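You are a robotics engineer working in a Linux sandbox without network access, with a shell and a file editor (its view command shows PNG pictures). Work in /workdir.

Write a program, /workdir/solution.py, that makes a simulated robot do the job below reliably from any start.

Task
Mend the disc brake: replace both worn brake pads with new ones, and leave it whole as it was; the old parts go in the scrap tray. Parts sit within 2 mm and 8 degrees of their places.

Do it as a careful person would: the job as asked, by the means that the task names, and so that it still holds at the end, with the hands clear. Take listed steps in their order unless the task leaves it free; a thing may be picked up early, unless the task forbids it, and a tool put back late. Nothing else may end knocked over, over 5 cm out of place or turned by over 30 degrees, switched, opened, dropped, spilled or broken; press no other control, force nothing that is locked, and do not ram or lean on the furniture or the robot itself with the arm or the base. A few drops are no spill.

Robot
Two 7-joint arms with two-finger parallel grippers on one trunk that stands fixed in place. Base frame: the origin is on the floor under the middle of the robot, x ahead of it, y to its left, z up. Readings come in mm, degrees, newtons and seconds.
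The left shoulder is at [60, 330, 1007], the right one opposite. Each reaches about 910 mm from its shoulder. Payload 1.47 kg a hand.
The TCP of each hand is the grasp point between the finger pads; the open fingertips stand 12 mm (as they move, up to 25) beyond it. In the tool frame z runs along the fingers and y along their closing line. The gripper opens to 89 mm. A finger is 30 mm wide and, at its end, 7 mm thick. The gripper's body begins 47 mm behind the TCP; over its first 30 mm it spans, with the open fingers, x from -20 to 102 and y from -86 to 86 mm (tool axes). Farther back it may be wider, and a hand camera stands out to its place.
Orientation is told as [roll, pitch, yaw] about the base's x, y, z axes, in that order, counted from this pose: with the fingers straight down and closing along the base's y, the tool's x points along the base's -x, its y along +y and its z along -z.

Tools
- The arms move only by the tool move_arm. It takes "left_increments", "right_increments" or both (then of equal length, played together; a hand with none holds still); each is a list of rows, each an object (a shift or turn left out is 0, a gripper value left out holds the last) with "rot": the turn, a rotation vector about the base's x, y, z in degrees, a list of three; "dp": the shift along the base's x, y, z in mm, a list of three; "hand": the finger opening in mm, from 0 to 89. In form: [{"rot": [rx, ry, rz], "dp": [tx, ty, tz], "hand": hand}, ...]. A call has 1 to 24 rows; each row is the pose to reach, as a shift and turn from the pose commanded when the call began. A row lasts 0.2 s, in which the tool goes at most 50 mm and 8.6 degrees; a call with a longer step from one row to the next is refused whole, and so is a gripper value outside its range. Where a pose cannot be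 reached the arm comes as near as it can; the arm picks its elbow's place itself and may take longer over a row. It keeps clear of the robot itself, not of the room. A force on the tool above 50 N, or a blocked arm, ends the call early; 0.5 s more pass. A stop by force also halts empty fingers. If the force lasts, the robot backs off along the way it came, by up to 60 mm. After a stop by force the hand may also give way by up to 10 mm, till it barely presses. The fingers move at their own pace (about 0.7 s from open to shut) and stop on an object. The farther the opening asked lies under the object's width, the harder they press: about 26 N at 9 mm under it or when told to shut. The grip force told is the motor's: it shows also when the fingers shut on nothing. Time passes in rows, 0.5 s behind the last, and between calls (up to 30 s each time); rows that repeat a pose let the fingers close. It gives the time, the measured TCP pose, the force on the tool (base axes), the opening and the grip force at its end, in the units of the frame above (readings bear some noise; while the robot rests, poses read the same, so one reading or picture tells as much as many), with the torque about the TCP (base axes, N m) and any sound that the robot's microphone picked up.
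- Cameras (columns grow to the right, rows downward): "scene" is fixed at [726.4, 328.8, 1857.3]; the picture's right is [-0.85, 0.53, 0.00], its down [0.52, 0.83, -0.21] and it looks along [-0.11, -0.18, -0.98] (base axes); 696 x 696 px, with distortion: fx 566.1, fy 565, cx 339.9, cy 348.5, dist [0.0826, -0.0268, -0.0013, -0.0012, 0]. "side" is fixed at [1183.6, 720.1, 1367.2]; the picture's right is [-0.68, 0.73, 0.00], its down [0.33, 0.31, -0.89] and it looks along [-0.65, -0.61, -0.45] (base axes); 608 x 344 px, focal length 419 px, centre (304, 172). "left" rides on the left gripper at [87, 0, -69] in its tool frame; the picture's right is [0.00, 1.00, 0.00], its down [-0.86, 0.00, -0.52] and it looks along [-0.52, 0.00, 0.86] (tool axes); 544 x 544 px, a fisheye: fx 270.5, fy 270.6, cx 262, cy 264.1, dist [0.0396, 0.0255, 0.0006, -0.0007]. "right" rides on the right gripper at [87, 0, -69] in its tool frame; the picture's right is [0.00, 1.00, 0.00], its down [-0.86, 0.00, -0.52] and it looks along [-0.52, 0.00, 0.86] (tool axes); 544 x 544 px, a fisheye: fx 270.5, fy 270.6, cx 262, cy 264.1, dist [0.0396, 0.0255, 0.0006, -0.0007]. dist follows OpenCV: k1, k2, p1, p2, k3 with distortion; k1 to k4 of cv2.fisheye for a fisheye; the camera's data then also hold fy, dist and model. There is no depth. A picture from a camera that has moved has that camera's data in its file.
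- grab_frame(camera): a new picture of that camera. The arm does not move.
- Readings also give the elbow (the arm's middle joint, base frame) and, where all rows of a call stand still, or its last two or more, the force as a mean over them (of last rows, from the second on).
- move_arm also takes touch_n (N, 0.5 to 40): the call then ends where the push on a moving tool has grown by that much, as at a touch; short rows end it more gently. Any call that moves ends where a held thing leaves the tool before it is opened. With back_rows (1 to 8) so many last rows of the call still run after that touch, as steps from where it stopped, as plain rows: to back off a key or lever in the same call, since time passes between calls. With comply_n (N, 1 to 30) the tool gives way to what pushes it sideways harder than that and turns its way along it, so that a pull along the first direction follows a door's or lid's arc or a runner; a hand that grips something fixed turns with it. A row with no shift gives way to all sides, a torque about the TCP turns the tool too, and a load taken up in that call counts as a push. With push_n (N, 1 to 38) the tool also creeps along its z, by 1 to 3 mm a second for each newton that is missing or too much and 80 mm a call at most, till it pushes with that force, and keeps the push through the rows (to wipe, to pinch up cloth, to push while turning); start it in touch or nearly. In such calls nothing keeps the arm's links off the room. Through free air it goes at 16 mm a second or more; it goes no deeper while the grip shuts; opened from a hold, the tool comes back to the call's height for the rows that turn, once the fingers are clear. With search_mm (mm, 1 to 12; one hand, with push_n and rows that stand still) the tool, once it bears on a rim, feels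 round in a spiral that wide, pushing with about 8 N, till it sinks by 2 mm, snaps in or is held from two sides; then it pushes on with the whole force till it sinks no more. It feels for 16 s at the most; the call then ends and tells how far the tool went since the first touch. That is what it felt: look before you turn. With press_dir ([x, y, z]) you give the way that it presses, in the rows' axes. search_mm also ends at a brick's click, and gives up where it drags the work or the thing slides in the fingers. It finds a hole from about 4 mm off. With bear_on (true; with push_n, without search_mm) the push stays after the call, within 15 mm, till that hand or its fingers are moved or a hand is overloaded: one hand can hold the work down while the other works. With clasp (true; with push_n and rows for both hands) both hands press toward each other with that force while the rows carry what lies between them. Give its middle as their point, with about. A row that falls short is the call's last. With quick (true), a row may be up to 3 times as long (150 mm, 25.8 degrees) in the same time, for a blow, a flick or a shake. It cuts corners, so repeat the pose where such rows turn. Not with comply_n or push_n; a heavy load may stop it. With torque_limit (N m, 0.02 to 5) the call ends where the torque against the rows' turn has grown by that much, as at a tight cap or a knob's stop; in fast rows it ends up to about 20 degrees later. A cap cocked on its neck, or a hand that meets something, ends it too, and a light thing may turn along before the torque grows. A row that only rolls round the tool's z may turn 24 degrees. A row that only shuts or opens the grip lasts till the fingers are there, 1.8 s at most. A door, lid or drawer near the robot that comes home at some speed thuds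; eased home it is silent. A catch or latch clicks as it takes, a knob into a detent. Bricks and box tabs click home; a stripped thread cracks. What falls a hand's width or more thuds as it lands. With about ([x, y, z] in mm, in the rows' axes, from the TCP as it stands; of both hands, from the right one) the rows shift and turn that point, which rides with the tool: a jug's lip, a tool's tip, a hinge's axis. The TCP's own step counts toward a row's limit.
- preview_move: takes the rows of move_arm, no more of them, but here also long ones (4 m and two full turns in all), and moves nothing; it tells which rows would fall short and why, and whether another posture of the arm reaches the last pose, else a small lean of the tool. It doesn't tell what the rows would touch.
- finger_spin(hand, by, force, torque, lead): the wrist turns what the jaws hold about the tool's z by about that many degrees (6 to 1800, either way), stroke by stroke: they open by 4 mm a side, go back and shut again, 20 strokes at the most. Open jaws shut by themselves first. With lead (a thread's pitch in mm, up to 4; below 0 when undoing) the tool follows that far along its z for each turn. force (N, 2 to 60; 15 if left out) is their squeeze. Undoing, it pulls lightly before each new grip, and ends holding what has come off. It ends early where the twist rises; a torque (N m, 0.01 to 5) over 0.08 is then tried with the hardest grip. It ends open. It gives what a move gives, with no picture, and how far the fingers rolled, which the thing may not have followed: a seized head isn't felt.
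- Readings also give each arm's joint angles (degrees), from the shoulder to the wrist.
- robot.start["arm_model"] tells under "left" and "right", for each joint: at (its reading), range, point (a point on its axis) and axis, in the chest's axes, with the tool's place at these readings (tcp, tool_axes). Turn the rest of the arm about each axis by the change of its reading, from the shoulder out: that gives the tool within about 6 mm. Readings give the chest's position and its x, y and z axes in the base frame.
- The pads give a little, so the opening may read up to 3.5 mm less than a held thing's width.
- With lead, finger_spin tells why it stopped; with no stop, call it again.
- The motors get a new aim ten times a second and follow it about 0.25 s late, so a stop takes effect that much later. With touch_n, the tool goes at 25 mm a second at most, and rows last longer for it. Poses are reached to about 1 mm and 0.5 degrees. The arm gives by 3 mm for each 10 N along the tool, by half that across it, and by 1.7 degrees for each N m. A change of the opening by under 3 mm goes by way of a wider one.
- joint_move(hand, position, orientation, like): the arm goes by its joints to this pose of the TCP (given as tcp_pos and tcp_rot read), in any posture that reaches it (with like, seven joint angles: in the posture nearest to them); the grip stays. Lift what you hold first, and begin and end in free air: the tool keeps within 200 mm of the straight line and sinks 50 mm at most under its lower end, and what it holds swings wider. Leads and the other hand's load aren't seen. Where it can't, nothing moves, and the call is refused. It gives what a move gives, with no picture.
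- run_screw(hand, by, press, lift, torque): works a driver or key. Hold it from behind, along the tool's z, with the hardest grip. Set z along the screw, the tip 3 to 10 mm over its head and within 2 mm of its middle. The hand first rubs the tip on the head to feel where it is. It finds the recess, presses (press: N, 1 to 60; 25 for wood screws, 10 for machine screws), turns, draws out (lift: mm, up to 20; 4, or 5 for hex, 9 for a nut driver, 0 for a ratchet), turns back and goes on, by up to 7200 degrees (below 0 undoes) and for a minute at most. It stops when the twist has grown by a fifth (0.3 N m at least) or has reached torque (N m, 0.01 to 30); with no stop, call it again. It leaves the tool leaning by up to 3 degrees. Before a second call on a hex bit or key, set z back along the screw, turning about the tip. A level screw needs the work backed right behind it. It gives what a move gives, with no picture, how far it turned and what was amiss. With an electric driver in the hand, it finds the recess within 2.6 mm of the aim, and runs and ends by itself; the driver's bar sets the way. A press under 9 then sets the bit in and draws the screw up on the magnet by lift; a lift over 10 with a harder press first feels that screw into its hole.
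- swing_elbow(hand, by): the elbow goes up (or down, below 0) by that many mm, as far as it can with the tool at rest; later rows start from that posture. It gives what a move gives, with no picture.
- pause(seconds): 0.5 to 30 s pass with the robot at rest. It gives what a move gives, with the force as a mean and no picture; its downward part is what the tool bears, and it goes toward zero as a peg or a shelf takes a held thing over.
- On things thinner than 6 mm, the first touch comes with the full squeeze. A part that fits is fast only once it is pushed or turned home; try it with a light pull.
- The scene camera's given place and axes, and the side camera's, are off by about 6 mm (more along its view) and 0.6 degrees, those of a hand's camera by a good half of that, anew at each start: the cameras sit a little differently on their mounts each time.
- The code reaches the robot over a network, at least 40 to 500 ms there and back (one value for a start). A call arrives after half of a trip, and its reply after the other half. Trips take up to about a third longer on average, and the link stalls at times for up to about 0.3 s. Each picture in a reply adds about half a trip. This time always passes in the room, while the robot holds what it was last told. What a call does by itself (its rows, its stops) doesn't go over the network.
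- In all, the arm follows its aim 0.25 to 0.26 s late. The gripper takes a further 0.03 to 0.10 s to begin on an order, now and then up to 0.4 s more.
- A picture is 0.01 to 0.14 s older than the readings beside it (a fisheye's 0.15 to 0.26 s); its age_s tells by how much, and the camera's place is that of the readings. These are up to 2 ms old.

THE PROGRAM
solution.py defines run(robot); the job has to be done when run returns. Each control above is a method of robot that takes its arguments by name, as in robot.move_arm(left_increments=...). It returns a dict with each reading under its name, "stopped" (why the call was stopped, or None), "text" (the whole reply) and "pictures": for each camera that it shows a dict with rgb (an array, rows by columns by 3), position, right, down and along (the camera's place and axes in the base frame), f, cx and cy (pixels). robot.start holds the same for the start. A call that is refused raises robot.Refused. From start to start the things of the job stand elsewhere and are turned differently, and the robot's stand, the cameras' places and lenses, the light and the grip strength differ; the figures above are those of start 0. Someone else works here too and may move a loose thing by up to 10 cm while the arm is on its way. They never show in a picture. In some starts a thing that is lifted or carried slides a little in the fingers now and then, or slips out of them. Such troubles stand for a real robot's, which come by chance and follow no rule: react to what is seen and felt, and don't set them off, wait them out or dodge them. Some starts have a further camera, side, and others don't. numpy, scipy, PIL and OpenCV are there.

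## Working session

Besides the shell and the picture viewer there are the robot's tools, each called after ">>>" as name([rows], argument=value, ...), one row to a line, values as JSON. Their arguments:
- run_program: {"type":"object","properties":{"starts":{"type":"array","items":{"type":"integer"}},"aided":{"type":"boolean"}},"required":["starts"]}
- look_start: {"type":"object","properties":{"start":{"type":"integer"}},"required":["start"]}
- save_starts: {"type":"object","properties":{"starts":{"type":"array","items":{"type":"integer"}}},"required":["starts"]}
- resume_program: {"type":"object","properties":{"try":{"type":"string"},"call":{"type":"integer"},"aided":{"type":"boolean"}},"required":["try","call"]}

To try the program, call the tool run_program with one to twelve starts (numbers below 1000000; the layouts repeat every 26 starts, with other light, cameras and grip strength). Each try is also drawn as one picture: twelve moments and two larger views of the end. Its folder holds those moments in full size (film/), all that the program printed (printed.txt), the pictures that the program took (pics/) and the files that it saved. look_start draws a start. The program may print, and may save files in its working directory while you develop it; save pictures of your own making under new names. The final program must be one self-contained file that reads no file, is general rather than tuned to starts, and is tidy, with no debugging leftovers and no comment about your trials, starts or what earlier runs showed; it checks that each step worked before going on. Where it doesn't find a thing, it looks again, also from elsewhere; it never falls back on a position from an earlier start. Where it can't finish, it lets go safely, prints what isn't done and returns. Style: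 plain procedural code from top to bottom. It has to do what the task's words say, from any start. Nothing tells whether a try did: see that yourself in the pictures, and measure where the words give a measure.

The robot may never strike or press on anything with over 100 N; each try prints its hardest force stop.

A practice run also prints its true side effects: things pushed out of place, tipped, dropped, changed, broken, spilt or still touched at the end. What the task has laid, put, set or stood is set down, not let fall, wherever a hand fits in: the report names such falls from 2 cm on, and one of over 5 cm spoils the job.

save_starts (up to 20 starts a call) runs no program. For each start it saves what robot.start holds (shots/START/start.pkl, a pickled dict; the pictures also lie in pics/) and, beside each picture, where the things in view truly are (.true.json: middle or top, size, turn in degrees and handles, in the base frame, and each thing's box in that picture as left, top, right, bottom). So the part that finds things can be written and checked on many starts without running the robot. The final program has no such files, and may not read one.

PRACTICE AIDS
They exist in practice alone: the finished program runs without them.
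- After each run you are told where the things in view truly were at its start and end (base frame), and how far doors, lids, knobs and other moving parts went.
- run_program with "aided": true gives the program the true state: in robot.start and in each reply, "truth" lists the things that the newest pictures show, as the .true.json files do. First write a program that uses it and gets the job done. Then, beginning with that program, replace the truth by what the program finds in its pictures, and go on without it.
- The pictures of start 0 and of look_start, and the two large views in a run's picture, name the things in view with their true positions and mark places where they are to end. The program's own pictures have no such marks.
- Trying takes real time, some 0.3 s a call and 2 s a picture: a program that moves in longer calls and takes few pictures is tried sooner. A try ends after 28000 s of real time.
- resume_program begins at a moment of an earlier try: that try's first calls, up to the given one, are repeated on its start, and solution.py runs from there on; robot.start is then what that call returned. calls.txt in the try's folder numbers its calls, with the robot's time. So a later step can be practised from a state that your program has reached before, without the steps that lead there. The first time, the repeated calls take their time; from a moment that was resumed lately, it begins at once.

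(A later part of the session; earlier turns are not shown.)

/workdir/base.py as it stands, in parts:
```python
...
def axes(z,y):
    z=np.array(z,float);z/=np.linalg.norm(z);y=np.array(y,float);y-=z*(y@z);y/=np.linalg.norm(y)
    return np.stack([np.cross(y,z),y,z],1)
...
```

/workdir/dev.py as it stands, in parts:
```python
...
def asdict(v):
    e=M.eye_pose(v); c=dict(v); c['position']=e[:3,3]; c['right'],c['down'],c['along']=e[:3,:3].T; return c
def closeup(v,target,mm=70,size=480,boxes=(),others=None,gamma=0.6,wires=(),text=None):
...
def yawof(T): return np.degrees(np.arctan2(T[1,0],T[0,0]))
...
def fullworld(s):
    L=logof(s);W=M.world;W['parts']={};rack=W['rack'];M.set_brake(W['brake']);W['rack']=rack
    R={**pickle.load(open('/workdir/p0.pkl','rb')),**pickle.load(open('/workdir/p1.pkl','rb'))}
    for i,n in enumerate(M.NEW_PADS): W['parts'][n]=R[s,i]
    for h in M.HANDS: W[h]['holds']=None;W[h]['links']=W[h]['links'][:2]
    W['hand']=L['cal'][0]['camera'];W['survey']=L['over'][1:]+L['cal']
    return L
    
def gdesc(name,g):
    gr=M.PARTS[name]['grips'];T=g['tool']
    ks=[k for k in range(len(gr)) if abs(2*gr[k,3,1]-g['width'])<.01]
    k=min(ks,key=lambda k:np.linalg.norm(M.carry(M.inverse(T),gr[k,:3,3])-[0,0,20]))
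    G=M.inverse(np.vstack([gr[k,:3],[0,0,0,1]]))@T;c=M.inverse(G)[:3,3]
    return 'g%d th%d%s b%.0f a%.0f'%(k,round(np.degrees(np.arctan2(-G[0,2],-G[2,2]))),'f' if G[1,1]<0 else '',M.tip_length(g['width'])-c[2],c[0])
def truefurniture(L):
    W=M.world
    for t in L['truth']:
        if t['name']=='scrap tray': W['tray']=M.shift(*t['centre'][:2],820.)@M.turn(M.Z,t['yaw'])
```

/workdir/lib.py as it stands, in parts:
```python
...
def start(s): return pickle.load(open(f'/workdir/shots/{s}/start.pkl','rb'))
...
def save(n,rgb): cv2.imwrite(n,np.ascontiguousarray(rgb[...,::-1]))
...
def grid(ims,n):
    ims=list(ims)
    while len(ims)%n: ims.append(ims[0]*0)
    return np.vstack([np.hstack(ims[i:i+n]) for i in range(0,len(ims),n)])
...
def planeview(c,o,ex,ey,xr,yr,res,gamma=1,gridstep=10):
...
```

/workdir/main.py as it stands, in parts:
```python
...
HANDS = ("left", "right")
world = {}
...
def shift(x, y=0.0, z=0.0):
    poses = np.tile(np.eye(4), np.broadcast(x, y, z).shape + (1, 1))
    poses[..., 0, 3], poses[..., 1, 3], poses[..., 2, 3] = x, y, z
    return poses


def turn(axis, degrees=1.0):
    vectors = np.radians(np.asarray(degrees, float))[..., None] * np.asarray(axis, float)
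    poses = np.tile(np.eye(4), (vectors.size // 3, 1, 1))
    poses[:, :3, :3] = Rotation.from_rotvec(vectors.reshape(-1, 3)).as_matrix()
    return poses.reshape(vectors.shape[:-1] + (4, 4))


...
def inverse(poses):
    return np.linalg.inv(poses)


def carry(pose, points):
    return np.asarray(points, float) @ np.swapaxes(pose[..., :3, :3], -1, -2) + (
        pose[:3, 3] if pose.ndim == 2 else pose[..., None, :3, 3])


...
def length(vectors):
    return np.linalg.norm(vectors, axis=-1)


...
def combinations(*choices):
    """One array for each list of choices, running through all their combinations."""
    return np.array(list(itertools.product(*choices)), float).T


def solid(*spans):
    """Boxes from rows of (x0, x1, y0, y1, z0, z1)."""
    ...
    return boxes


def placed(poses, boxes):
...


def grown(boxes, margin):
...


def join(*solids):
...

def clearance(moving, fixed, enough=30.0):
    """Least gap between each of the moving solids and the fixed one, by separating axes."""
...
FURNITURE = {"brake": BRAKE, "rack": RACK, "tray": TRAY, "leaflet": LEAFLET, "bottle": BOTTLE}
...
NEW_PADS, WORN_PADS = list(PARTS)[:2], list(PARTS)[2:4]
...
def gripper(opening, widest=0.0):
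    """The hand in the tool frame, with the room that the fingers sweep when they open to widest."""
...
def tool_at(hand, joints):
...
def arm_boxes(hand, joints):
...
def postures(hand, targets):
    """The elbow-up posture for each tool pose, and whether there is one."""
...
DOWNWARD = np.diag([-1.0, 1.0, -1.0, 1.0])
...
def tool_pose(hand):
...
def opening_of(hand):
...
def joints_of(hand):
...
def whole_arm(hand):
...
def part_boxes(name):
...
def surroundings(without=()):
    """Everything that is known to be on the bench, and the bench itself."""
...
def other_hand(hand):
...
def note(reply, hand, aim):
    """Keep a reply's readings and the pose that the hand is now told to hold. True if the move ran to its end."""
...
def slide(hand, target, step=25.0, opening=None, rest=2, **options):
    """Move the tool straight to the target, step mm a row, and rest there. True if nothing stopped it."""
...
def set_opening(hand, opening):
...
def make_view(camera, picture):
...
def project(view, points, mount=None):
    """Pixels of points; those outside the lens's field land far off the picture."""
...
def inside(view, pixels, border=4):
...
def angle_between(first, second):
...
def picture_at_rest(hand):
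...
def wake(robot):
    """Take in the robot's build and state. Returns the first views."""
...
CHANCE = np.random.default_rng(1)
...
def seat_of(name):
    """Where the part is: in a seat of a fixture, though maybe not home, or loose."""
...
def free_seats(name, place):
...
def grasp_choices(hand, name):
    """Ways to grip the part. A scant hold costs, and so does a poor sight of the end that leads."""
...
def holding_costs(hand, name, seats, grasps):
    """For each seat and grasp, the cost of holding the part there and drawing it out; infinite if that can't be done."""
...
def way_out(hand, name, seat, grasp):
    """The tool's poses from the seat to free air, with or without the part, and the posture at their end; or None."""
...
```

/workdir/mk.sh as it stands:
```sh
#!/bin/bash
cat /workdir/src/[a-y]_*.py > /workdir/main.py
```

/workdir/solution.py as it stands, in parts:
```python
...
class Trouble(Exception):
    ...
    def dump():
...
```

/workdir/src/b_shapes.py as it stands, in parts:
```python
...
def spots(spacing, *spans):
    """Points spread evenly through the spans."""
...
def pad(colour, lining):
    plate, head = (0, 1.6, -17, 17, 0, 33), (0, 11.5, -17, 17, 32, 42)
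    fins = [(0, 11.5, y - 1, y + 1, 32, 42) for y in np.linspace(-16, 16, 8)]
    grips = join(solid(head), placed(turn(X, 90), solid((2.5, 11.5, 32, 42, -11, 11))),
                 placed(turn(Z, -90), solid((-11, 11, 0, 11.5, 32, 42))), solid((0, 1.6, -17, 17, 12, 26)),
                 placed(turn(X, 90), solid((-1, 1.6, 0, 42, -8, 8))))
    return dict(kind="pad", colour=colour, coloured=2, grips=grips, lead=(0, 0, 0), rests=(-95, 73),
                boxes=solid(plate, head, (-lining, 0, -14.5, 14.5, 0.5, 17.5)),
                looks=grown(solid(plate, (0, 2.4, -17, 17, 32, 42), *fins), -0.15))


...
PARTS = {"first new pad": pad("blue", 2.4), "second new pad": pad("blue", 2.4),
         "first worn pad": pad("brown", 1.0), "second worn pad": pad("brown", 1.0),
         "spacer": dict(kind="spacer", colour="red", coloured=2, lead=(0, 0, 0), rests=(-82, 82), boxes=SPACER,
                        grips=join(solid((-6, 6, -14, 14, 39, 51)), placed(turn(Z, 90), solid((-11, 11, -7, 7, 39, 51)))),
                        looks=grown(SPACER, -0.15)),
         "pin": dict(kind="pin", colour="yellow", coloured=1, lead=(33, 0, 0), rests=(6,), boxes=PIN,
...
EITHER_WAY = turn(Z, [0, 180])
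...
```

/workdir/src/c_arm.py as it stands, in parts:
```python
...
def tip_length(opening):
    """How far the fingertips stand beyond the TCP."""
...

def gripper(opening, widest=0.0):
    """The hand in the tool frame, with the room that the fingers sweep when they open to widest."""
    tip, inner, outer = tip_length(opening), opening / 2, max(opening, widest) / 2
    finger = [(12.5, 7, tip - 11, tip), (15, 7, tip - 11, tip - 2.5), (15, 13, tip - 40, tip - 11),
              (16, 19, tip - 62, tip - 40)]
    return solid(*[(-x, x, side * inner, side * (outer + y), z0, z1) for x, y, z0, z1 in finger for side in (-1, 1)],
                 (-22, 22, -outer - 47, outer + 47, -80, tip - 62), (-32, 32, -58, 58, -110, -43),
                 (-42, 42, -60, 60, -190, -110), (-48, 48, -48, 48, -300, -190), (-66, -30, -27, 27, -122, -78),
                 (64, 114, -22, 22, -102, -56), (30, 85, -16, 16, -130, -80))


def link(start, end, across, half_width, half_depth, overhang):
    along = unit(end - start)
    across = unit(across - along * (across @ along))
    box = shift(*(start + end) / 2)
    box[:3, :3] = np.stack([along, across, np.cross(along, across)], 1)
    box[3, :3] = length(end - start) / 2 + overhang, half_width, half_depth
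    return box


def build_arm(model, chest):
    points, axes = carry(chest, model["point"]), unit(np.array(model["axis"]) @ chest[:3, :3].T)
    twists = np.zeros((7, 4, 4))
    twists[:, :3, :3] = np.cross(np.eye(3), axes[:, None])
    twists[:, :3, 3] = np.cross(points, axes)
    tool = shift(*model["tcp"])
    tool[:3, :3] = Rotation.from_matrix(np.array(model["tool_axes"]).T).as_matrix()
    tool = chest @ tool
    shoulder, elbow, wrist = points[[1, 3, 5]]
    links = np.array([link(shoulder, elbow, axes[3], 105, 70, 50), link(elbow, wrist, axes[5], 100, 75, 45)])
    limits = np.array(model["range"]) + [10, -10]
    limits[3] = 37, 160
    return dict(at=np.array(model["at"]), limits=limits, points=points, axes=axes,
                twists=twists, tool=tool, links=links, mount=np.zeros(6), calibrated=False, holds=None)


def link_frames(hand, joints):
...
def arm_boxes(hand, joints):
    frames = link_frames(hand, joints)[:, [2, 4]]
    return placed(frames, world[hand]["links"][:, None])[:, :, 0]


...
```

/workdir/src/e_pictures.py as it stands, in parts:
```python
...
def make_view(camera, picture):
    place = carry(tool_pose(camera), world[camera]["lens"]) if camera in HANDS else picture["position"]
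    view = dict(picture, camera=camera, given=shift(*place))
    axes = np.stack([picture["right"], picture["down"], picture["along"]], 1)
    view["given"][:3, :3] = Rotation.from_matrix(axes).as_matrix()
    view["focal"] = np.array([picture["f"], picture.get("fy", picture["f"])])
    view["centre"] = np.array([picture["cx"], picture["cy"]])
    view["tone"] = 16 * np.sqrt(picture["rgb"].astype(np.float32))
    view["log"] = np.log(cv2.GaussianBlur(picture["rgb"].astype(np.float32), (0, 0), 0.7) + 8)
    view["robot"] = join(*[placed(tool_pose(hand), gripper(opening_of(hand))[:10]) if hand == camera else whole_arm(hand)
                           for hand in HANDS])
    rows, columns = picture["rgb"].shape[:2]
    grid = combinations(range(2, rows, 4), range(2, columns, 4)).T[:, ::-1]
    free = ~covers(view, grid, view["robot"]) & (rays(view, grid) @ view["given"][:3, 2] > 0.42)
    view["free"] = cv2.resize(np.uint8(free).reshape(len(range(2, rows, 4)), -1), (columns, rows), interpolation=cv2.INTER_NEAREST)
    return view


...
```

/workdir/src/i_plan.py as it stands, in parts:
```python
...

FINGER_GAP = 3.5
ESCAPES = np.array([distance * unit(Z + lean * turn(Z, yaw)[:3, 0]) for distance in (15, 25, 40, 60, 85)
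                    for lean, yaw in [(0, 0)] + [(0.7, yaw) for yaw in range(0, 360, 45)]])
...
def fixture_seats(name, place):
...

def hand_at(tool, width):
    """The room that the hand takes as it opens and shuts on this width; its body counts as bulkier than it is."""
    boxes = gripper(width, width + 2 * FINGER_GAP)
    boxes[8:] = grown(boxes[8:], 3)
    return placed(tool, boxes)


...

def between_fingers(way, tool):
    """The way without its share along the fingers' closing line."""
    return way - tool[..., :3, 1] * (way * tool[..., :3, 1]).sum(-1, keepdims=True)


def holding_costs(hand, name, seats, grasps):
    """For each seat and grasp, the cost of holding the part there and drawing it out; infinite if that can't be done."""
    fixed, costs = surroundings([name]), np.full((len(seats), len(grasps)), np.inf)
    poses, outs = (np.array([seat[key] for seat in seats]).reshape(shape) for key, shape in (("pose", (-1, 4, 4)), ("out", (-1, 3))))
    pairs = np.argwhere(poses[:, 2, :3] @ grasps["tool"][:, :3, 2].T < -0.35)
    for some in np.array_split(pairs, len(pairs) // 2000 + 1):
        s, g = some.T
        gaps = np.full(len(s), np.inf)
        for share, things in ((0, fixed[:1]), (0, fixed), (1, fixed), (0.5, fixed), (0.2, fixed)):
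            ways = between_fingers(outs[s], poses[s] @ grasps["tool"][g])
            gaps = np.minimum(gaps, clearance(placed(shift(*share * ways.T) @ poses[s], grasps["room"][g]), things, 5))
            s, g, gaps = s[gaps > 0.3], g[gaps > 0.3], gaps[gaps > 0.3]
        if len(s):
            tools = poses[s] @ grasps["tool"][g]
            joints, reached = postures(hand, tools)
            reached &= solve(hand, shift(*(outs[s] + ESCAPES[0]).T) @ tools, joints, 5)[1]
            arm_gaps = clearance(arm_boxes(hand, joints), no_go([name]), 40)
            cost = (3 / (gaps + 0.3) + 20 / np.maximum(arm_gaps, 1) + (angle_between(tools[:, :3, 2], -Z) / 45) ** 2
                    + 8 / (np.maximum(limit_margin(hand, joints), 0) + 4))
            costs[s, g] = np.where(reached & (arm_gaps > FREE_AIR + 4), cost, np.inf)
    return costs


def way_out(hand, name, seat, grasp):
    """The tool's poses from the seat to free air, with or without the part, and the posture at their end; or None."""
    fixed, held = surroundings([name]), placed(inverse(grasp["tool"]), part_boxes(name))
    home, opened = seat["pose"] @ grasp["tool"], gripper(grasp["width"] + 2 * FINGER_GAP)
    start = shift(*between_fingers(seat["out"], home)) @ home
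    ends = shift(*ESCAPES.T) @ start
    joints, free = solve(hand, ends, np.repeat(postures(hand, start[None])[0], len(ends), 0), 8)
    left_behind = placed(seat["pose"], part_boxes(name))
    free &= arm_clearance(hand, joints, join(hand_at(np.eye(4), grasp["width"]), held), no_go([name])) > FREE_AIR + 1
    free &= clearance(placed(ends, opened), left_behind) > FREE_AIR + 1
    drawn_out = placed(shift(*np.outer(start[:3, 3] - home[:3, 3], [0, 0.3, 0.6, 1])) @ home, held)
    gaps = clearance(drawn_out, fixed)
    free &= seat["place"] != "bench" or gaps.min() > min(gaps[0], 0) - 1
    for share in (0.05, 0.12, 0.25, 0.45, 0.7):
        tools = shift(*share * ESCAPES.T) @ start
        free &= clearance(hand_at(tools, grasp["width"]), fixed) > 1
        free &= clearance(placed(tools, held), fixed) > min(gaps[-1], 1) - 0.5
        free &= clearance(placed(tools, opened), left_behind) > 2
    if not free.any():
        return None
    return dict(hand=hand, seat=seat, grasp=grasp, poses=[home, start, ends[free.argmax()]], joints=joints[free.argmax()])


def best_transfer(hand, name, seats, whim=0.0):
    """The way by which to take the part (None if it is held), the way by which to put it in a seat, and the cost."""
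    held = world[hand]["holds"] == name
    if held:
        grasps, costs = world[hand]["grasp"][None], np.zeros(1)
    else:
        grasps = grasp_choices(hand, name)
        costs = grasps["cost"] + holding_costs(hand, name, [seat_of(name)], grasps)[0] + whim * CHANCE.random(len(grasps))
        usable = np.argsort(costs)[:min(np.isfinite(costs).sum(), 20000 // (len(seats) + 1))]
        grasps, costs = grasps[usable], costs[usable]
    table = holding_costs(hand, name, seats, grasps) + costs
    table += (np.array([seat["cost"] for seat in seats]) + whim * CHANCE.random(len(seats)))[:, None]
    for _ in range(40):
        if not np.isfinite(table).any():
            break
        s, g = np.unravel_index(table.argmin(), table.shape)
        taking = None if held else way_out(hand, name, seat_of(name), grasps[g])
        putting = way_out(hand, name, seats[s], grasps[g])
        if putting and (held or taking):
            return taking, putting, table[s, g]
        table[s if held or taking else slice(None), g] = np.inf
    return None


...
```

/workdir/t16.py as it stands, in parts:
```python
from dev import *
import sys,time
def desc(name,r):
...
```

```bash
cd /workdir && cat > t21.py <<'E'
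from dev import *
import sys
for a in sys.argv[1:]:
    s,i=map(int,a.split('.'));L=fullworld(s);truefurniture(L);W=M.world;h=W['hand'];name=M.NEW_PADS[i]
    G=M.grasp_choices(h,name);P=W['parts'][name]
    G=G[(P@G['tool'])[:,2,2]<-.35]
    room=M.clearance(M.placed(P,G['room']),M.surroundings([name]),5)
    hc=[M.holding_costs(k,name,[M.seat_of(name)],G)[0] for k in (h,M.other_hand(h))]
    wo=[sum(M.way_out(k,name,M.seat_of(name),g) is not None for g in G[np.isfinite(x)][:30]) for k,x in zip((h,M.other_hand(h)),hc)]
    loc=M.inverse(W['brake'])@P; hd=M.carry(loc,[5.7,0,37])
    b=room.argmax();blk=[n for n in list(M.FURNITURE)+list(W['parts']) if n!=name and M.clearance(M.placed(P,G['room'][b])[None],M.placed(W[n],M.FURNITURE[n]) if n in M.FURNITURE else M.placed(W['parts'][n],M.part_boxes(n)))[0]<.3]
    allb=M.free_seats(name,'bench')
    anyb=[np.isfinite(M.holding_costs(k,name,allb,G[np.isfinite(x)])).any(1).sum() for k,x in zip((h,M.other_hand(h)),hc)]
    print('%s B(%.0f,%.0f) head(%.0f,%.0f,%.0f) dir%.0f'%(a,*W['brake'][:2,3],*hd,np.degrees(np.arctan2(loc[1,2],loc[0,2]))),'room',(room>.3).sum(),'max%.1f'%room.max(),'fin',[int(np.isfinite(x).sum()) for x in hc],'out',wo,'bench',len(allb),[int(x) for x in anyb],' '.join(sorted(set(gdesc(name,g).split(' b')[0].replace(' th',':') for g in G[room>.3])))[:90],blk or '')
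E
(OMP_NUM_THREADS=1 python3 t21.py 0.1 1.1 2.0 5.0 5.1 8.0 8.1 13.1 14.1 > o0 2>&1 &  OMP_NUM_THREADS=1 python3 t21.py 16.1 18.1 20.0 20.1 21.0 21.1 22.0 22.1 24.1 > o1 2>&1; wait); cat o0 o1
```

```text
0.1 B(550,10) head(57,37,7) dir27 room 32 max4.5 fin [0, 0] out [0, 0] bench 144 [0, 0] g0:105 g0:60f g0:75f g0:90 g1:90 g1:90f 
1.1 B(400,60) head(-136,-174,14) dir-118 room 238 max5.0 fin [36, 188] out [30, 30] bench 144 [35, 55] g0:105 g0:105f g0:120 g0:120f g0:135 g0:135f g0:30f g0:45f g0:60 g0:60f g0:75 g0:75f g0:90 
2.0 B(660,-101) head(-25,20,14) dir-37 room 0 max-0.6 fin [0, 0] out [0, 0] bench 144 [0, 0]  ['brake']
5.0 B(660,-50) head(-68,-54,6) dir5 room 0 max-0.5 fin [0, 0] out [0, 0] bench 144 [0, 0]  ['rack']
5.1 B(660,-50) head(5,-80,14) dir154 room 1 max2.3 fin [1, 0] out [1, 0] bench 144 [0, 0] g1:75 
8.0 B(550,-190) head(18,-48,13) dir-169 room 0 max-2.7 fin [0, 0] out [0, 0] bench 120 [0, 0]  ['brake', 'bottle']
8.1 B(550,-190) head(-106,36,6) dir-151 room 137 max4.2 fin [88, 112] out [30, 30] bench 144 [65, 58] g0:105 g0:105f g0:45f g0:60 g0:60f g0:75 g0:75f g0:90 g0:90f g1:105 g1:105f g1:75 g1:75f g 
13.1 B(500,-40) head(44,-63,11) dir76 room 1 max0.3 fin [1, 1] out [0, 0] bench 144 [0, 0] g4:75f 
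14.1 B(600,-40) head(-47,-83,15) dir24 room 1 max1.2 fin [1, 1] out [1, 1] bench 144 [12, 8] g3:-120f 
16.1 B(400,-40) head(21,84,6) dir-87 room 0 max-4.3 fin [0, 0] out [0, 0] bench 144 [0, 0]  ['brake', 'leaflet']
18.1 B(600,60) head(-132,-181,11) dir33 room 116 max5.0 fin [84, 116] out [30, 30] bench 144 [33, 37] g0:105 g0:105f g0:120 g0:120f g0:135 g0:45f g0:60 g0:60f g0:75 g0:75f g0:90 g0:90f g1:105  
20.0 B(450,10) head(-15,-61,14) dir-15 room 0 max-0.8 fin [0, 0] out [0, 0] bench 144 [0, 0]  ['brake', 'rack']
20.1 B(450,10) head(89,-36,6) dir-84 room 13 max4.9 fin [13, 13] out [13, 13] bench 144 [37, 18] g1:90 
21.0 B(660,-51) head(130,5,6) dir21 room 99 max4.3 fin [0, 3] out [0, 3] bench 120 [0, 0] g0:105 g0:120 g0:45f g0:60 g0:60f g0:75 g0:75f g0:90 g0:90f g1:75 g1:75f g1:90 g1:90f g3:1 
21.1 B(660,-51) head(73,-78,7) dir-111 room 22 max4.5 fin [2, 20] out [2, 20] bench 72 [6, 7] g0:45f g0:60 g0:60f g0:75 g0:75f 
22.0 B(466,-467) head(75,64,6) dir-83 room 18 max4.2 fin [0, 0] out [0, 0] bench 144 [0, 0] g1:75 g1:75f g1:90 
22.1 B(466,-467) head(-91,-168,15) dir41 room 206 max5.0 fin [84, 146] out [30, 30] bench 120 [14, 1] g0:105 g0:105f g0:120 g0:120f g0:135 g0:45f g0:60 g0:60f g0:75 g0:75f g0:90 g0:90f g1:105  
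24.1 B(609,-28) head(-18,117,6) dir-10 room 51 max3.8 fin [0, 51] out [0, 30] bench 96 [0, 5] g0:105 g0:105f g0:120 g0:120f g0:135 g0:150 g3:105 g3:105f g3:120 g3:120f g3:135 g3:90 g3: 
```

```bash
cd /workdir && cat > tail_hand.py <<'E'

import pickle
def run(robot):
    V=wake(robot)
    for h in HANDS: slide(h,shift(0,0,1230-world[h]['aim'][2,3])@world[h]['aim'])
    world['bench']=700.
    log=[]
    def go(h,T):
        j,ok=postures(h,T[None]);print(h,ok,j.round())
        a=Rotation.from_matrix((T@DOWNWARD)[:3,:3]).as_euler('xyz',degrees=True)
        note(robot.joint_move(hand=h,position=T[:3,3].tolist(),orientation=a.tolist(),like=j[0].tolist()),h,T)
    go('right',shift(400.,-130,1200)@DOWNWARD)
    C=shift(400.,150,1290)@turn(X,-59)@turn(Z,90)@DOWNWARD
    for cand in (shift(400.,60,1190)@turn(X,-59)@turn(Z,-90)@DOWNWARD,shift(400.,60,1290)@turn(X,-120)@turn(Z,90)@DOWNWARD):
        print(postures('left',cand[None]),cand[:3,0],cand[:3,2])
    T=shift(400.,70,1170)@turn(X,-59)@turn(Z,-90)@DOWNWARD
    go('left',T)
    for yaw in (0,90,-90):
        go('right',shift(400.,-130,1220)@turn(Z,yaw)@DOWNWARD)
        for w in (17,41):
            set_opening('right',w)
            v=picture_at_rest('left');log.append((w,tool_pose('right'),{k:x for k,x in v.items() if k not in('tone','log')}))
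    pickle.dump(log,open('hand.pkl','wb'))
E
cat main.py tail_hand.py > solution.py; python3 - <<'E'
from dev import *
L=fullworld(22)
for c in (M.shift(400.,70,1170)@M.turn(M.X,-59)@M.turn(M.Z,-90)@M.DOWNWARD,M.shift(400.,70,1170)@M.turn(M.X,-59)@M.turn(M.Z,90)@M.DOWNWARD):
    print(M.postures('left',c[None]),c[:3,0],c[:3,2],M.carry(c,[87,0,-69]),c[:3,:3]@[-.52,0,.86])
E
```

```text
(array([[ 10.93, -26.11,   0.04, 127.44,  60.69,  74.86,  85.7 ]]), array([ True])) [-0.    0.52 -0.86] [ 0.   -0.86 -0.52] [ 400.    173.95 1130.96] [ 0. -1.  0.]
(array([[ 11.01, -26.11,  -0.01, 127.45,  60.67,  74.83, -94.29]]), array([ True])) [-0.   -0.52  0.86] [ 0.   -0.86 -0.52] [ 400.     84.34 1280.11] [ 0.   -0.47 -0.89]
```

```bash
cd /workdir && sed -i 's/T=shift(400.,70,1170)/T=shift(400.,70,1230)/; s/shift(400.,-130,1220)@turn(Z,yaw)/shift(400.,-110,1140)@turn(Z,yaw)/; s/for yaw in (0,90,-90)/for yaw in (0,90)/' tail_hand.py && cat main.py tail_hand.py > solution.py
```

```text
(no output)
```

>>> run_program(starts=[0])

```text
start 0: the program ran to its end; ended at 29 s after 18 calls; force stops 0; side effects: none; picture: runs/016_start0/film.png
truly, at the start (base frame, mm): pad spacer middle [550.0, 10.0, 920.0], turned -90.0 degrees; new brake pad middle [560.0, -63.0, 835.0], turned 117.0 degrees; new brake pad middle [593.0, 40.0, 833.0], turned 117.0 degrees; pad pin middle [544.0, 10.0, 915.0], turned -90.0 degrees; worn brake pad middle [560.0, 10.0, 911.0], turned -90.0 degrees; worn brake pad middle [540.0, 10.0, 911.0], turned 90.0 degrees; scrap top [427.0, 24.0, 824.0], turned 36.0 degrees; scrap tray middle [427.0, 24.0, 835.0], turned 36.0 degrees; leaflet middle [548.0, 409.0, 953.0], turned -94.0 degrees; spray bottle trigger middle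 [780.0, -169.0, 1000.0], turned to -0.0 degrees (shut 0.0, open 20.0); spray bottle middle [770.0, -140.0, 932.0], turned 110.0 degrees
truly, at the end (base frame, mm): pad spacer middle [550.0, 10.0, 920.0], turned -90.0 degrees; new brake pad middle [560.0, -63.0, 835.0], turned 117.0 degrees; new brake pad middle [593.0, 40.0, 833.0], turned 117.0 degrees; pad pin middle [544.0, 10.0, 915.0], turned -90.0 degrees; worn brake pad middle [560.0, 10.0, 911.0], turned -90.0 degrees; worn brake pad middle [540.0, 10.0, 911.0], turned 90.0 degrees; scrap top [427.0, 24.0, 824.0], turned 36.0 degrees; scrap tray middle [427.0, 24.0, 835.0], turned 36.0 degrees; spray bottle trigger middle [780.0, -169.0, 1000.0], turned to -0.0 degrees (shut 0.0, open 20.0); spray bottle middle [770.0, -140.0, 932.0], turned 110.0 degrees
truly, parts that move: spray bottle trigger turns from 0 (shut) to 20 (open) degrees: -0 at the start, -0 to -0 on the way, -0 at the end
right [ True] [[  31.  -11.    0.   90.    0.  101. -150.]]
(array([[ 1.25332858e+01, -2.57482099e+01,  5.36956661e-02,
         1.24489152e+02,  6.01422285e+01,  7.47504639e+01,
         8.88528883e+01]]), array([ True])) [-2.22044605e-16  5.15038075e-01 -8.57167301e-01] [ 0.         -0.8571673  -0.51503807]
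(array([[   8.24367937,  -21.92894374,   -0.36288233,  141.16888235,
         119.84500554,   97.99474311, -119.24085039]]), array([ True])) [-2.22044605e-16  5.00000000e-01  8.66025404e-01] [ 0.        -0.8660254  0.5      ]
left [ True] [[ 10. -25.   0. 118.  59.  80.  93.]]
right [ True] [[  33.  -13.    0.  102.    0.   91. -147.]]
right [ True] [[ 33. -13.  -0. 102.   0.  91. 123.]]
```

```bash
cd /workdir && cat > t23.py <<'E'
from dev import *
L=fullworld(0);W=M.world
log=pickle.load(open('runs/016_start0/hand.pkl','rb'));ims=[]
for k,(w,T,v) in enumerate(log):
    if k==2: continue
    c=asdict(v);ex=T[:3,0] if abs(T[0,0])>.5 else T[:3,1]
    im=lib.planeview(c,T[:3,3],ex,T[:3,2],(-90,120) if k<2 else (-90,90),(-170,35),3,gamma=0.45,gridstep=10)
    ims.append(im)
save('v/a.png',np.hstack([ims[0],ims[2]]))
ims=[]
for k,(w,T,v) in enumerate(log):
    if k in(1,2,3):
        ims.append(closeup(v,M.carry(T,[0,0,-50]),230,520,gamma=0.45,wires=[M.placed(T,M.gripper(w))]))
save('v/b.png',np.hstack(ims))
E
python3 t23.py
```

```text
(no output)
```

View /workdir/v/b.png

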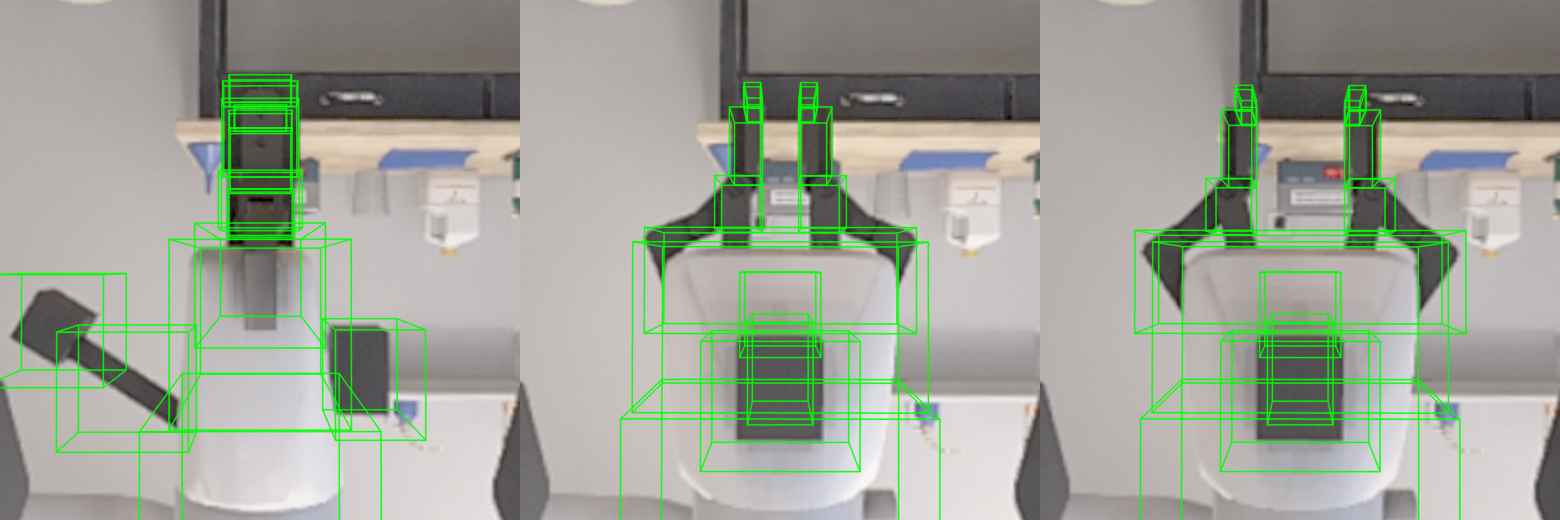

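View /workdir/v/a.png

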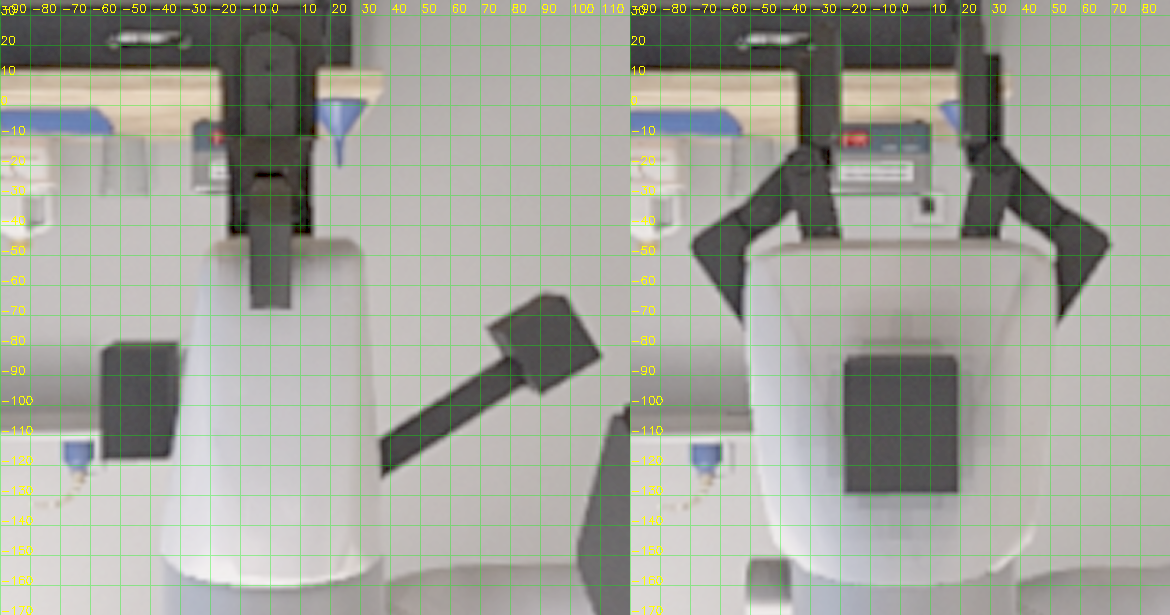

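```bash
cd /workdir && python3 - <<'E'
p='src/c_arm.py';s=open(p).read()
old=s[s.index("def gripper("):s.index("def link(")]
new='''def gripper(opening, widest=0.0):
    """The hand in the tool frame, fingers first, with the room that they sweep when they open to widest."""
    tip, inner, outer = tip_length(opening), opening / 2, max(opening, widest) / 2
    finger = [(12.5, 7, tip - 11, tip), (15, 7, tip - 11, tip - 2.5), (15, 13, tip - 40, tip - 11), (15, 15, -47, tip - 40)]
    knuckle = placed(shift(0, outer + 22, tip - 65.5) @ turn(X, -38), solid((-7, 7, -24, 24, -16, 16)))
    return join(solid(*[(-x, x, side * inner, side * (outer + y), z0, z1) for x, y, z0, z1 in finger for side in (-1, 1)]),
                *placed(EITHER_WAY, knuckle),
                solid((-20, 27, -52, 52, -62, -46), (-29, 32, -53, 53, -90, -62), (-38, 38, -52, 52, -160, -90),
                      (-48, 48, -48, 48, -300, -150), (-58, -28, -20, 20, -120, -79),
                      (70, 111, -22, 22, -97, -60), (34, 85, -16, 16, -125, -85)))


'''
s=s.replace(old,new);open(p,'w').write(s)
p='src/e_pictures.py';s=open(p).read()
s=s.replace("gripper(opening_of(hand))[:10]","gripper(opening_of(hand))[:11]");open(p,'w').write(s)

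p='src/b_shapes.py';s=open(p).read()
old=s[s.index("    grips = join(solid(head)"):s.index("    return dict(kind=\"pad\"")]
new='''    grips = join(solid(head), placed(turn(X, 90), solid(*[(2.5, 11.5, 32, 42, y - 6, y + 6) for y in (0, -10, 10)])),
                 placed(turn(Z, -90), solid((-11, 11, 0, 11.5, 32, 42))), solid((0, 1.6, -17, 17, 18, 30), (-1, 1.6, -17, 17, 4, 16)),
                 placed(turn(X, 90), solid((-1, 1.6, 0, 42, -8, 8))))
'''
s=s.replace(old,new);open(p,'w').write(s)

p='src/i_plan.py';s=open(p).read()
old=s[s.index("def hand_at("):s.index("def between_fingers")]
new='''def hand_at(tools, width, opening):
    """The room that the hand takes as it shuts from the opening on the width; its body counts as bulkier than it is."""
    boxes = gripper(width, opening)
    boxes[8:] = grown(boxes[8:], 2.5)
    return placed(tools, boxes)


def make_grasps(tools, width, opening, costs):
    """Records of the tool's pose and the hand's room in the part's frame, the fingers' two widths and the cost."""
    boxes = hand_at(tools, width, opening)
    grasps = np.zeros(len(tools), [("tool", float, (4, 4)), ("room", float, boxes.shape[1:]),
                                   ("width", float), ("opening", float), ("cost", float)])
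    for field, values in zip(grasps.dtype.names, (tools, boxes, width, opening, costs)):
        grasps[field] = values
    return grasps


def grasp_choices(hand, name, poses, skew=0.0):
    """Ways to grip the part from above in any of the poses, square to its faces or by chance up to skew degrees off.

    A scant hold costs, and so does a poor sight of the end that leads.
    """
    part, choices = PARTS[name], []
    table = combinations(range(-180, 180, 15), (0, 180), (1, 2.4, 4, 6, 8, 10.5, 13), (-10, -7, -3.5, 0, 3.5, 7, 10))
    for rank, grip in enumerate(part["grips"]):
        tilt, flip, bite, aside = np.tile(table, 6) if skew else table
        frame, (depth, half, height) = np.vstack([grip[:3], [0, 0, 0, 1]]), grip[3, :3]
        tip, opening = tip_length(2 * half), 2 * half + 2 * FINGER_GAP + skew / 3
        askew = CHANCE.uniform(-1, 1, (len(tilt), 3)) * [skew, min(skew, 7), skew]
        tools = frame @ turn(Y, tilt) @ turn(askew) @ shift(aside, 0.0, tip - bite) @ turn(Z, flip) @ DOWNWARD
        costs = np.sqrt(rank) + np.abs(aside) / 25 + np.maximum(8 - bite, 0) / 10 + length(askew[:, ::2]) / 4
        downward = (np.unique(poses[:, 2, :3].round(2), axis=0) @ tools[:, :3, 2].T < STEEP).any(0)
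        tools, costs = tools[downward], costs[downward]
        local = carry(inverse(tools) @ frame, spots(1.5, *[(-depth, depth, y, y, -height, height) for y in (-half, half)]))
        cover = (np.abs(local[..., 0]) < np.where(local[..., 2] < tip - 2.5, 15, 12.5)) & (local[..., 2] < tip)
        cover = np.min([side.mean(1) for side in np.split(cover, 2, 1)], 0)
        tools, costs = tools[cover > 0.5], (costs + 6 * (1 - cover))[cover > 0.5]
        eyes = carry(tools, world[hand]["lens"][None])[:, 0]
        costs += np.maximum(8 - angle_between(frame[:3, 3] - eyes, part["lead"] - eyes), 0) / 3
        usable = clearance(placed(tools, gripper(opening - 4, opening)[:6]), part["boxes"], 2) > 0.8
        choices.append(make_grasps(tools[usable], 2 * half, opening, costs[usable]))
    return np.concatenate(choices)


'''
s=s.replace(old,new)
s=s.replace("FINGER_GAP = 3.5\n","FINGER_GAP, STEEP = 3.5, -0.35\n").replace('.T < -0.35)','.T < STEEP)')
s=s.replace('gripper(grasp["width"] + 2 * FINGER_GAP)','gripper(grasp["opening"])')
s=s.replace('hand_at(np.eye(4), grasp["width"])','hand_at(np.eye(4), grasp["width"], grasp["opening"])').replace('hand_at(tools, grasp["width"])','hand_at(tools, grasp["width"], grasp["opening"])')
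s=s.replace("clearance(placed(tools, opened), left_behind) > 2\n","clearance(placed(tools, opened), left_behind) > 0.8\n")
s=s.replace("def best_transfer(hand, name, seats, whim=0.0):","def best_transfer(hand, name, seats, whim=0.0, skew=0.0):")
s=s.replace("        grasps = grasp_choices(hand, name)\n        costs = grasps[\"cost\"] + holding_costs(hand, name, [seat_of","        grasps = grasp_choices(hand, name, world[\"parts\"][name][None], skew)\n        costs = grasps[\"cost\"] + holding_costs(hand, name, [seat_of")
s=s.replace("        grasps = grasp_choices(hand, name)\n","        grasps = grasp_choices(hand, name, np.array([goal[\"pose\"] for goal in goals]))\n")
open(p,'w').write(s)
s=open('t21.py').read()
s=s.replace("    G=M.grasp_choices(h,name);P=W['parts'][name]\n    G=G[(P@G['tool'])[:,2,2]<-.35]\n","    P=W['parts'][name];t0=time.time()\n    for sk in (0,12,24):\n        G=M.grasp_choices(h,name,P[None],sk)\n        if sum(np.isfinite(M.holding_costs(k,name,[M.seat_of(name)],G)).sum() for k in M.HANDS)>=3: break\n    print('skew',sk,len(G),'%.0fs'%(time.time()-t0),end=' ')\n").replace("import sys","import sys,time").replace("[:90]","[:60]")
s=s.replace("L=fullworld(s);truefurniture(L);W=M.world;","L=fullworld(s);truefurniture(L);W=M.world;stripped();")
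open('t21.py','w').write(s)
open('dev.py','a').write('''def stripped():
    W=M.world
    for n in M.WORN_PADS: W['parts'].pop(n)
    for n in ('pin','spacer'): W['parts'][n]=M.fixture_seats(n,'rack')[0]['pose']
''')
E
./mk.sh; (OMP_NUM_THREADS=1 python3 t21.py 0.1 2.0 5.0 5.1 8.0 13.1 14.1 > o0 2>&1 &  OMP_NUM_THREADS=1 python3 t21.py 16.1 20.0 20.1 21.0 21.1 22.0 24.1 > o1 2>&1; wait); cat o0 o1
```

```text
skew 0 3812 0s 0.1 B(550,10) head(57,37,7) dir27 room 91 max4.5 fin [5, 0] out [3, 0] bench 144 [21, 0] g0:105 g0:120 g0:60f g0:75 g0:75f g0:90 g0:90f g1:105 g1:105 
skew 24 9993 2s 2.0 B(660,-101) head(-25,20,14) dir-37 room 5 max1.0 fin [0, 0] out [0, 0] bench 144 [0, 0] g6:101f g6:102f g6:116f g6:122 g6:96f 
skew 0 4108 0s 5.0 B(660,-50) head(-68,-54,6) dir5 room 7 max3.6 fin [0, 7] out [0, 7] bench 144 [0, 9] g1:120 g1:120f g2:105f g2:120 g3:120f 
skew 0 3814 0s 5.1 B(660,-50) head(5,-80,14) dir154 room 22 max4.7 fin [11, 6] out [11, 4] bench 144 [0, 7] g1:75 g1:75f g1:90 g2:75 g2:75f g3:90 g6:105 g6:105f 
skew 0 3814 0s 8.0 B(550,-190) head(18,-48,13) dir-169 room 8 max2.1 fin [8, 0] out [8, 0] bench 120 [31, 0] g3:75 g3:75f 
skew 0 3814 0s 13.1 B(500,-40) head(44,-63,11) dir76 room 57 max5.0 fin [57, 55] out [20, 20] bench 144 [36, 15] g1:75 g1:75f g2:60f g2:75 g2:75f g3:75 g3:75f g3:90 g3:90f g 
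skew 12 13560 1s 14.1 B(600,-40) head(-47,-83,15) dir24 room 2 max0.6 fin [1, 2] out [1, 2] bench 144 [0, 0] g5:-111f g5:-119f 
skew 0 4108 0s 16.1 B(400,-40) head(21,84,6) dir-87 room 32 max3.5 fin [30, 3] out [30, 3] bench 144 [56, 15] g0:105 g1:45f g1:60 g1:60f g1:75 g2:60 g2:60f g3:30f g3:60 g 
skew 0 3814 0s 20.0 B(450,10) head(-15,-61,14) dir-15 room 53 max4.7 fin [53, 53] out [30, 30] bench 144 [61, 45] g1:105 g1:105f g1:120 g1:120f g2:105 g2:105f g2:90f g5:120f  
skew 0 4108 0s 20.1 B(450,10) head(89,-36,6) dir-84 room 133 max4.9 fin [129, 129] out [30, 30] bench 144 [65, 29] g0:105 g0:105f g0:30f g0:90 g0:90f g1:105 g1:30f g1:90 g1:90 
skew 0 4108 0s 21.0 B(660,-51) head(130,5,6) dir21 room 234 max4.7 fin [0, 6] out [0, 6] bench 120 [0, 3] g0:105 g0:120 g0:45f g0:60 g0:60f g0:75 g0:75f g0:90 g0:90f  
skew 0 3814 0s 21.1 B(660,-51) head(73,-78,7) dir-111 room 107 max5.0 fin [0, 97] out [0, 30] bench 72 [0, 13] g0:150 g0:60f g0:75 g0:75f g0:90 g0:90f g1:105 g1:90f g2:105 
skew 0 3814 0s 22.0 B(466,-467) head(75,64,6) dir-83 room 150 max5.0 fin [6, 0] out [6, 0] bench 120 [5, 0] g1:105 g1:30f g1:45f g1:60 g1:60f g1:75 g1:75f g1:90 g2:30f  
skew 0 4108 0s 24.1 B(609,-28) head(-18,117,6) dir-10 room 150 max4.4 fin [12, 133] out [12, 30] bench 96 [2, 17] g0:105 g0:105f g0:120 g0:120f g0:135 g0:135f g0:150 g0:90 g0 
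```

```bash
cd /workdir && cat > t24.py <<'E'
from dev import *
import sys
from collections import Counter
for a in sys.argv[1:]:
    s,i=map(int,a.split('.'));L=fullworld(s);truefurniture(L);W=M.world;stripped();name=M.NEW_PADS[i];P=W['parts'][name]
    print(a,'yaw %.0f'%yawof(W['brake']),'pad',P[:3,3].round(),'sh',[W[h]['points'][0].round() for h in M.HANDS],'leaf',W['leaflet'][:2,3].round(),round(yawof(W['leaflet'])),'bottle',W['bottle'][:2,3].round())
    for h in M.HANDS:
        G=M.grasp_choices(h,name,P[None],24 if a in('2.0','14.1') else 0)
        G=G[M.clearance(M.placed(P,G['room']),M.surroundings([name]),5)>.3]
        T=P@G['tool'];j,ok=M.postures(h,T);err=M.length(M.tool_at(h,j)[:,:3,3]-T[:,:3,3])
        lo,hi=W[h]['limits'].T
        why=Counter('ok' if o else 'far' if e>.5 else 'J%d'%(1+np.minimum(q-lo,hi-q).argmin()) for o,e,q in zip(ok,err,j))
        ab=M.arm_boxes(h,j[ok]) if ok.any() else None
        blk={n:[int((M.clearance(ab[:,k:k+1],M.placed(W[n],M.FURNITURE[n]))<14).sum()) for k in(0,1)] for n in('leaflet','bottle','brake')} if ok.any() else ''
        print('  ',h,dict(why),blk)
E
OMP_NUM_THREADS=1 python3 t24.py 0.1 2.0 5.0 5.1 14.1 21.0 21.1 22.0 24.1
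```

```text
0.1 yaw 0 pad [575.  31. 838.] sh [array([  60.,  330., 1007.]), array([  60., -330., 1007.])] leaf [444. 411.] -94 bottle [ 770. -140.]
   left {'far': 21, 'ok': 70} {'leaflet': [0, 70], 'bottle': [0, 0], 'brake': [0, 0]}
   right {'far': 82, 'J4': 3, 'ok': 5, 'J7': 1} {'leaflet': [0, 0], 'bottle': [0, 0], 'brake': [0, 0]}
2.0 yaw -90 pad [702. -46. 832.] sh [array([  60.,  330., 1007.]), array([  60., -330., 1007.])] leaf [1001.  -47.] -175 bottle [ 510. -320.]
   left {'ok': 3, 'far': 11, 'J4': 2} {'leaflet': [0, 0], 'bottle': [0, 0], 'brake': [0, 0]}
   right {'ok': 2, 'far': 3} {'leaflet': [0, 0], 'bottle': [0, 2], 'brake': [0, 0]}
5.0 yaw -90 pad [603.  55. 824.] sh [array([  60.,  330., 1007.]), array([  60., -330., 1007.])] leaf [987.  38.] -162 bottle [ 510. -270.]
   left {'ok': 7} {'leaflet': [0, 0], 'bottle': [0, 0], 'brake': [0, 0]}
   right {'ok': 7} {'leaflet': [0, 0], 'bottle': [0, 7], 'brake': [0, 0]}
5.1 yaw -90 pad [564. -89. 831.] sh [array([  60.,  330., 1007.]), array([  60., -330., 1007.])] leaf [987.  38.] -162 bottle [ 510. -270.]
   left {'J7': 16, 'ok': 6} {'leaflet': [0, 0], 'bottle': [0, 0], 'brake': [0, 0]}
   right {'ok': 22} {'leaflet': [0, 0], 'bottle': [0, 11], 'brake': [0, 0]}
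14.1 yaw -0 pad [ 520. -139.  829.] sh [array([  60.,  330., 1007.]), array([  60., -330., 1007.])] leaf [579. 306.] -76 bottle [ 820. -190.]
   left {} 
   right {} 
21.0 yaw -90 pad [ 652. -146.  825.] sh [array([  60.,  330., 1007.]), array([  60., -330., 1007.])] leaf [1014.   22.] -160 bottle [ 510. -270.]
   left {'far': 228, 'ok': 6} {'leaflet': [0, 0], 'bottle': [0, 0], 'brake': [0, 0]}
   right {'ok': 182, 'J7': 52} {'leaflet': [0, 0], 'bottle': [0, 182], 'brake': [0, 0]}
21.1 yaw -90 pad [ 617. -137.  824.] sh [array([  60.,  330., 1007.]), array([  60., -330., 1007.])] leaf [1014.   22.] -160 bottle [ 510. -270.]
   left {'ok': 102, 'far': 5} {'leaflet': [0, 0], 'bottle': [0, 0], 'brake': [0, 0]}
   right {'ok': 102, 'far': 5} {'leaflet': [0, 0], 'bottle': [0, 102], 'brake': [0, 0]}
22.0 yaw -135 pad [ 488. -587.  823.] sh [array([  60.,  330., 1007.]), array([  60., -330., 1007.])] leaf [ 754. -629.] 156 bottle [ 205. -516.]
   left {'far': 150} 
   right {'J7': 6, 'ok': 144} {'leaflet': [0, 0], 'bottle': [0, 138], 'brake': [0, 0]}
24.1 yaw -45 pad [657.  98. 825.] sh [array([  60.,  330., 1007.]), array([  60., -330., 1007.])] leaf [835. 266.] -121 bottle [ 658. -290.]
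   left {'ok': 133, 'far': 17} {'leaflet': [0, 0], 'bottle': [0, 0], 'brake': [0, 0]}
   right {'far': 138, 'ok': 12} {'leaflet': [0, 0], 'bottle': [0, 0], 'brake': [0, 0]}
```

```bash
cd /workdir && python3 - <<'E'
p='src/c_arm.py';s=open(p).read()
old=s[s.index("    shoulder, elbow, wrist = points"):s.index("    limits = np.array")]
new='''    shoulder, elbow, wrist = points[[1, 3, 5]]
    forearm = axes[4] * ((wrist - elbow) @ axes[4])
    links = np.array([link(shoulder, elbow, axes[3], 105, 70, 50), link(wrist - forearm, wrist - forearm / 2, axes[3], 85, 60, 50),
                      link(wrist - forearm / 2, wrist, axes[5], 105, 48, 22), link(wrist, wrist + forearm / 99, axes[5], 105, 24, 44)])
'''
s=s.replace(old,new).replace("link_frames(hand, joints)[:, [2, 4]]","link_frames(hand, joints)[:, [2, 3, 4, 4]]")
open(p,'w').write(s)
p='dev.py';s=open(p).read()
s=s.replace("W[h]['links']=W[h]['links'][:2]","W[h]['links']=M.build_arm(start(s)['arm_model'][h],W['chest'])['links']")
open(p,'w').write(s)
E
./mk.sh; cat > t20.py <<'E'
from dev import *
ims=[]
for s,cam in ((15,'scene'),(15,'side'),(6,'scene'),(3,'scene'),(22,'scene'),(4,'scene'),(0,'side'),(8,'scene')):
    L=fullworld(s);W=M.world
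    st=start(s);W['readings']=st
    if cam not in st['pictures']: continue
    v=M.make_view(cam,st['pictures'][cam])
    for h in M.HANDS:
        F=M.link_frames(h,M.joints_of(h)[None])[0];w=M.carry(F[4],W[h]['points'][5]);ax=F[4,:3,:3]@W[h]['axes'][5]
        px=M.project(v,w[None])[0]
        if not M.inside(v,px,60): continue
        im=closeup(v,w+[0,0,50],480,380,gamma=1,wires=[M.whole_arm(h)[2:4],M.placed(M.shift(*w+100*ax),M.solid((-4,4,-4,4,-4,4)))],text=f'{s}{h}');ims.append(im)
save('v/a.png',grid(ims[:8],4))
E
python3 t20.py
```

```text
(no output)
```

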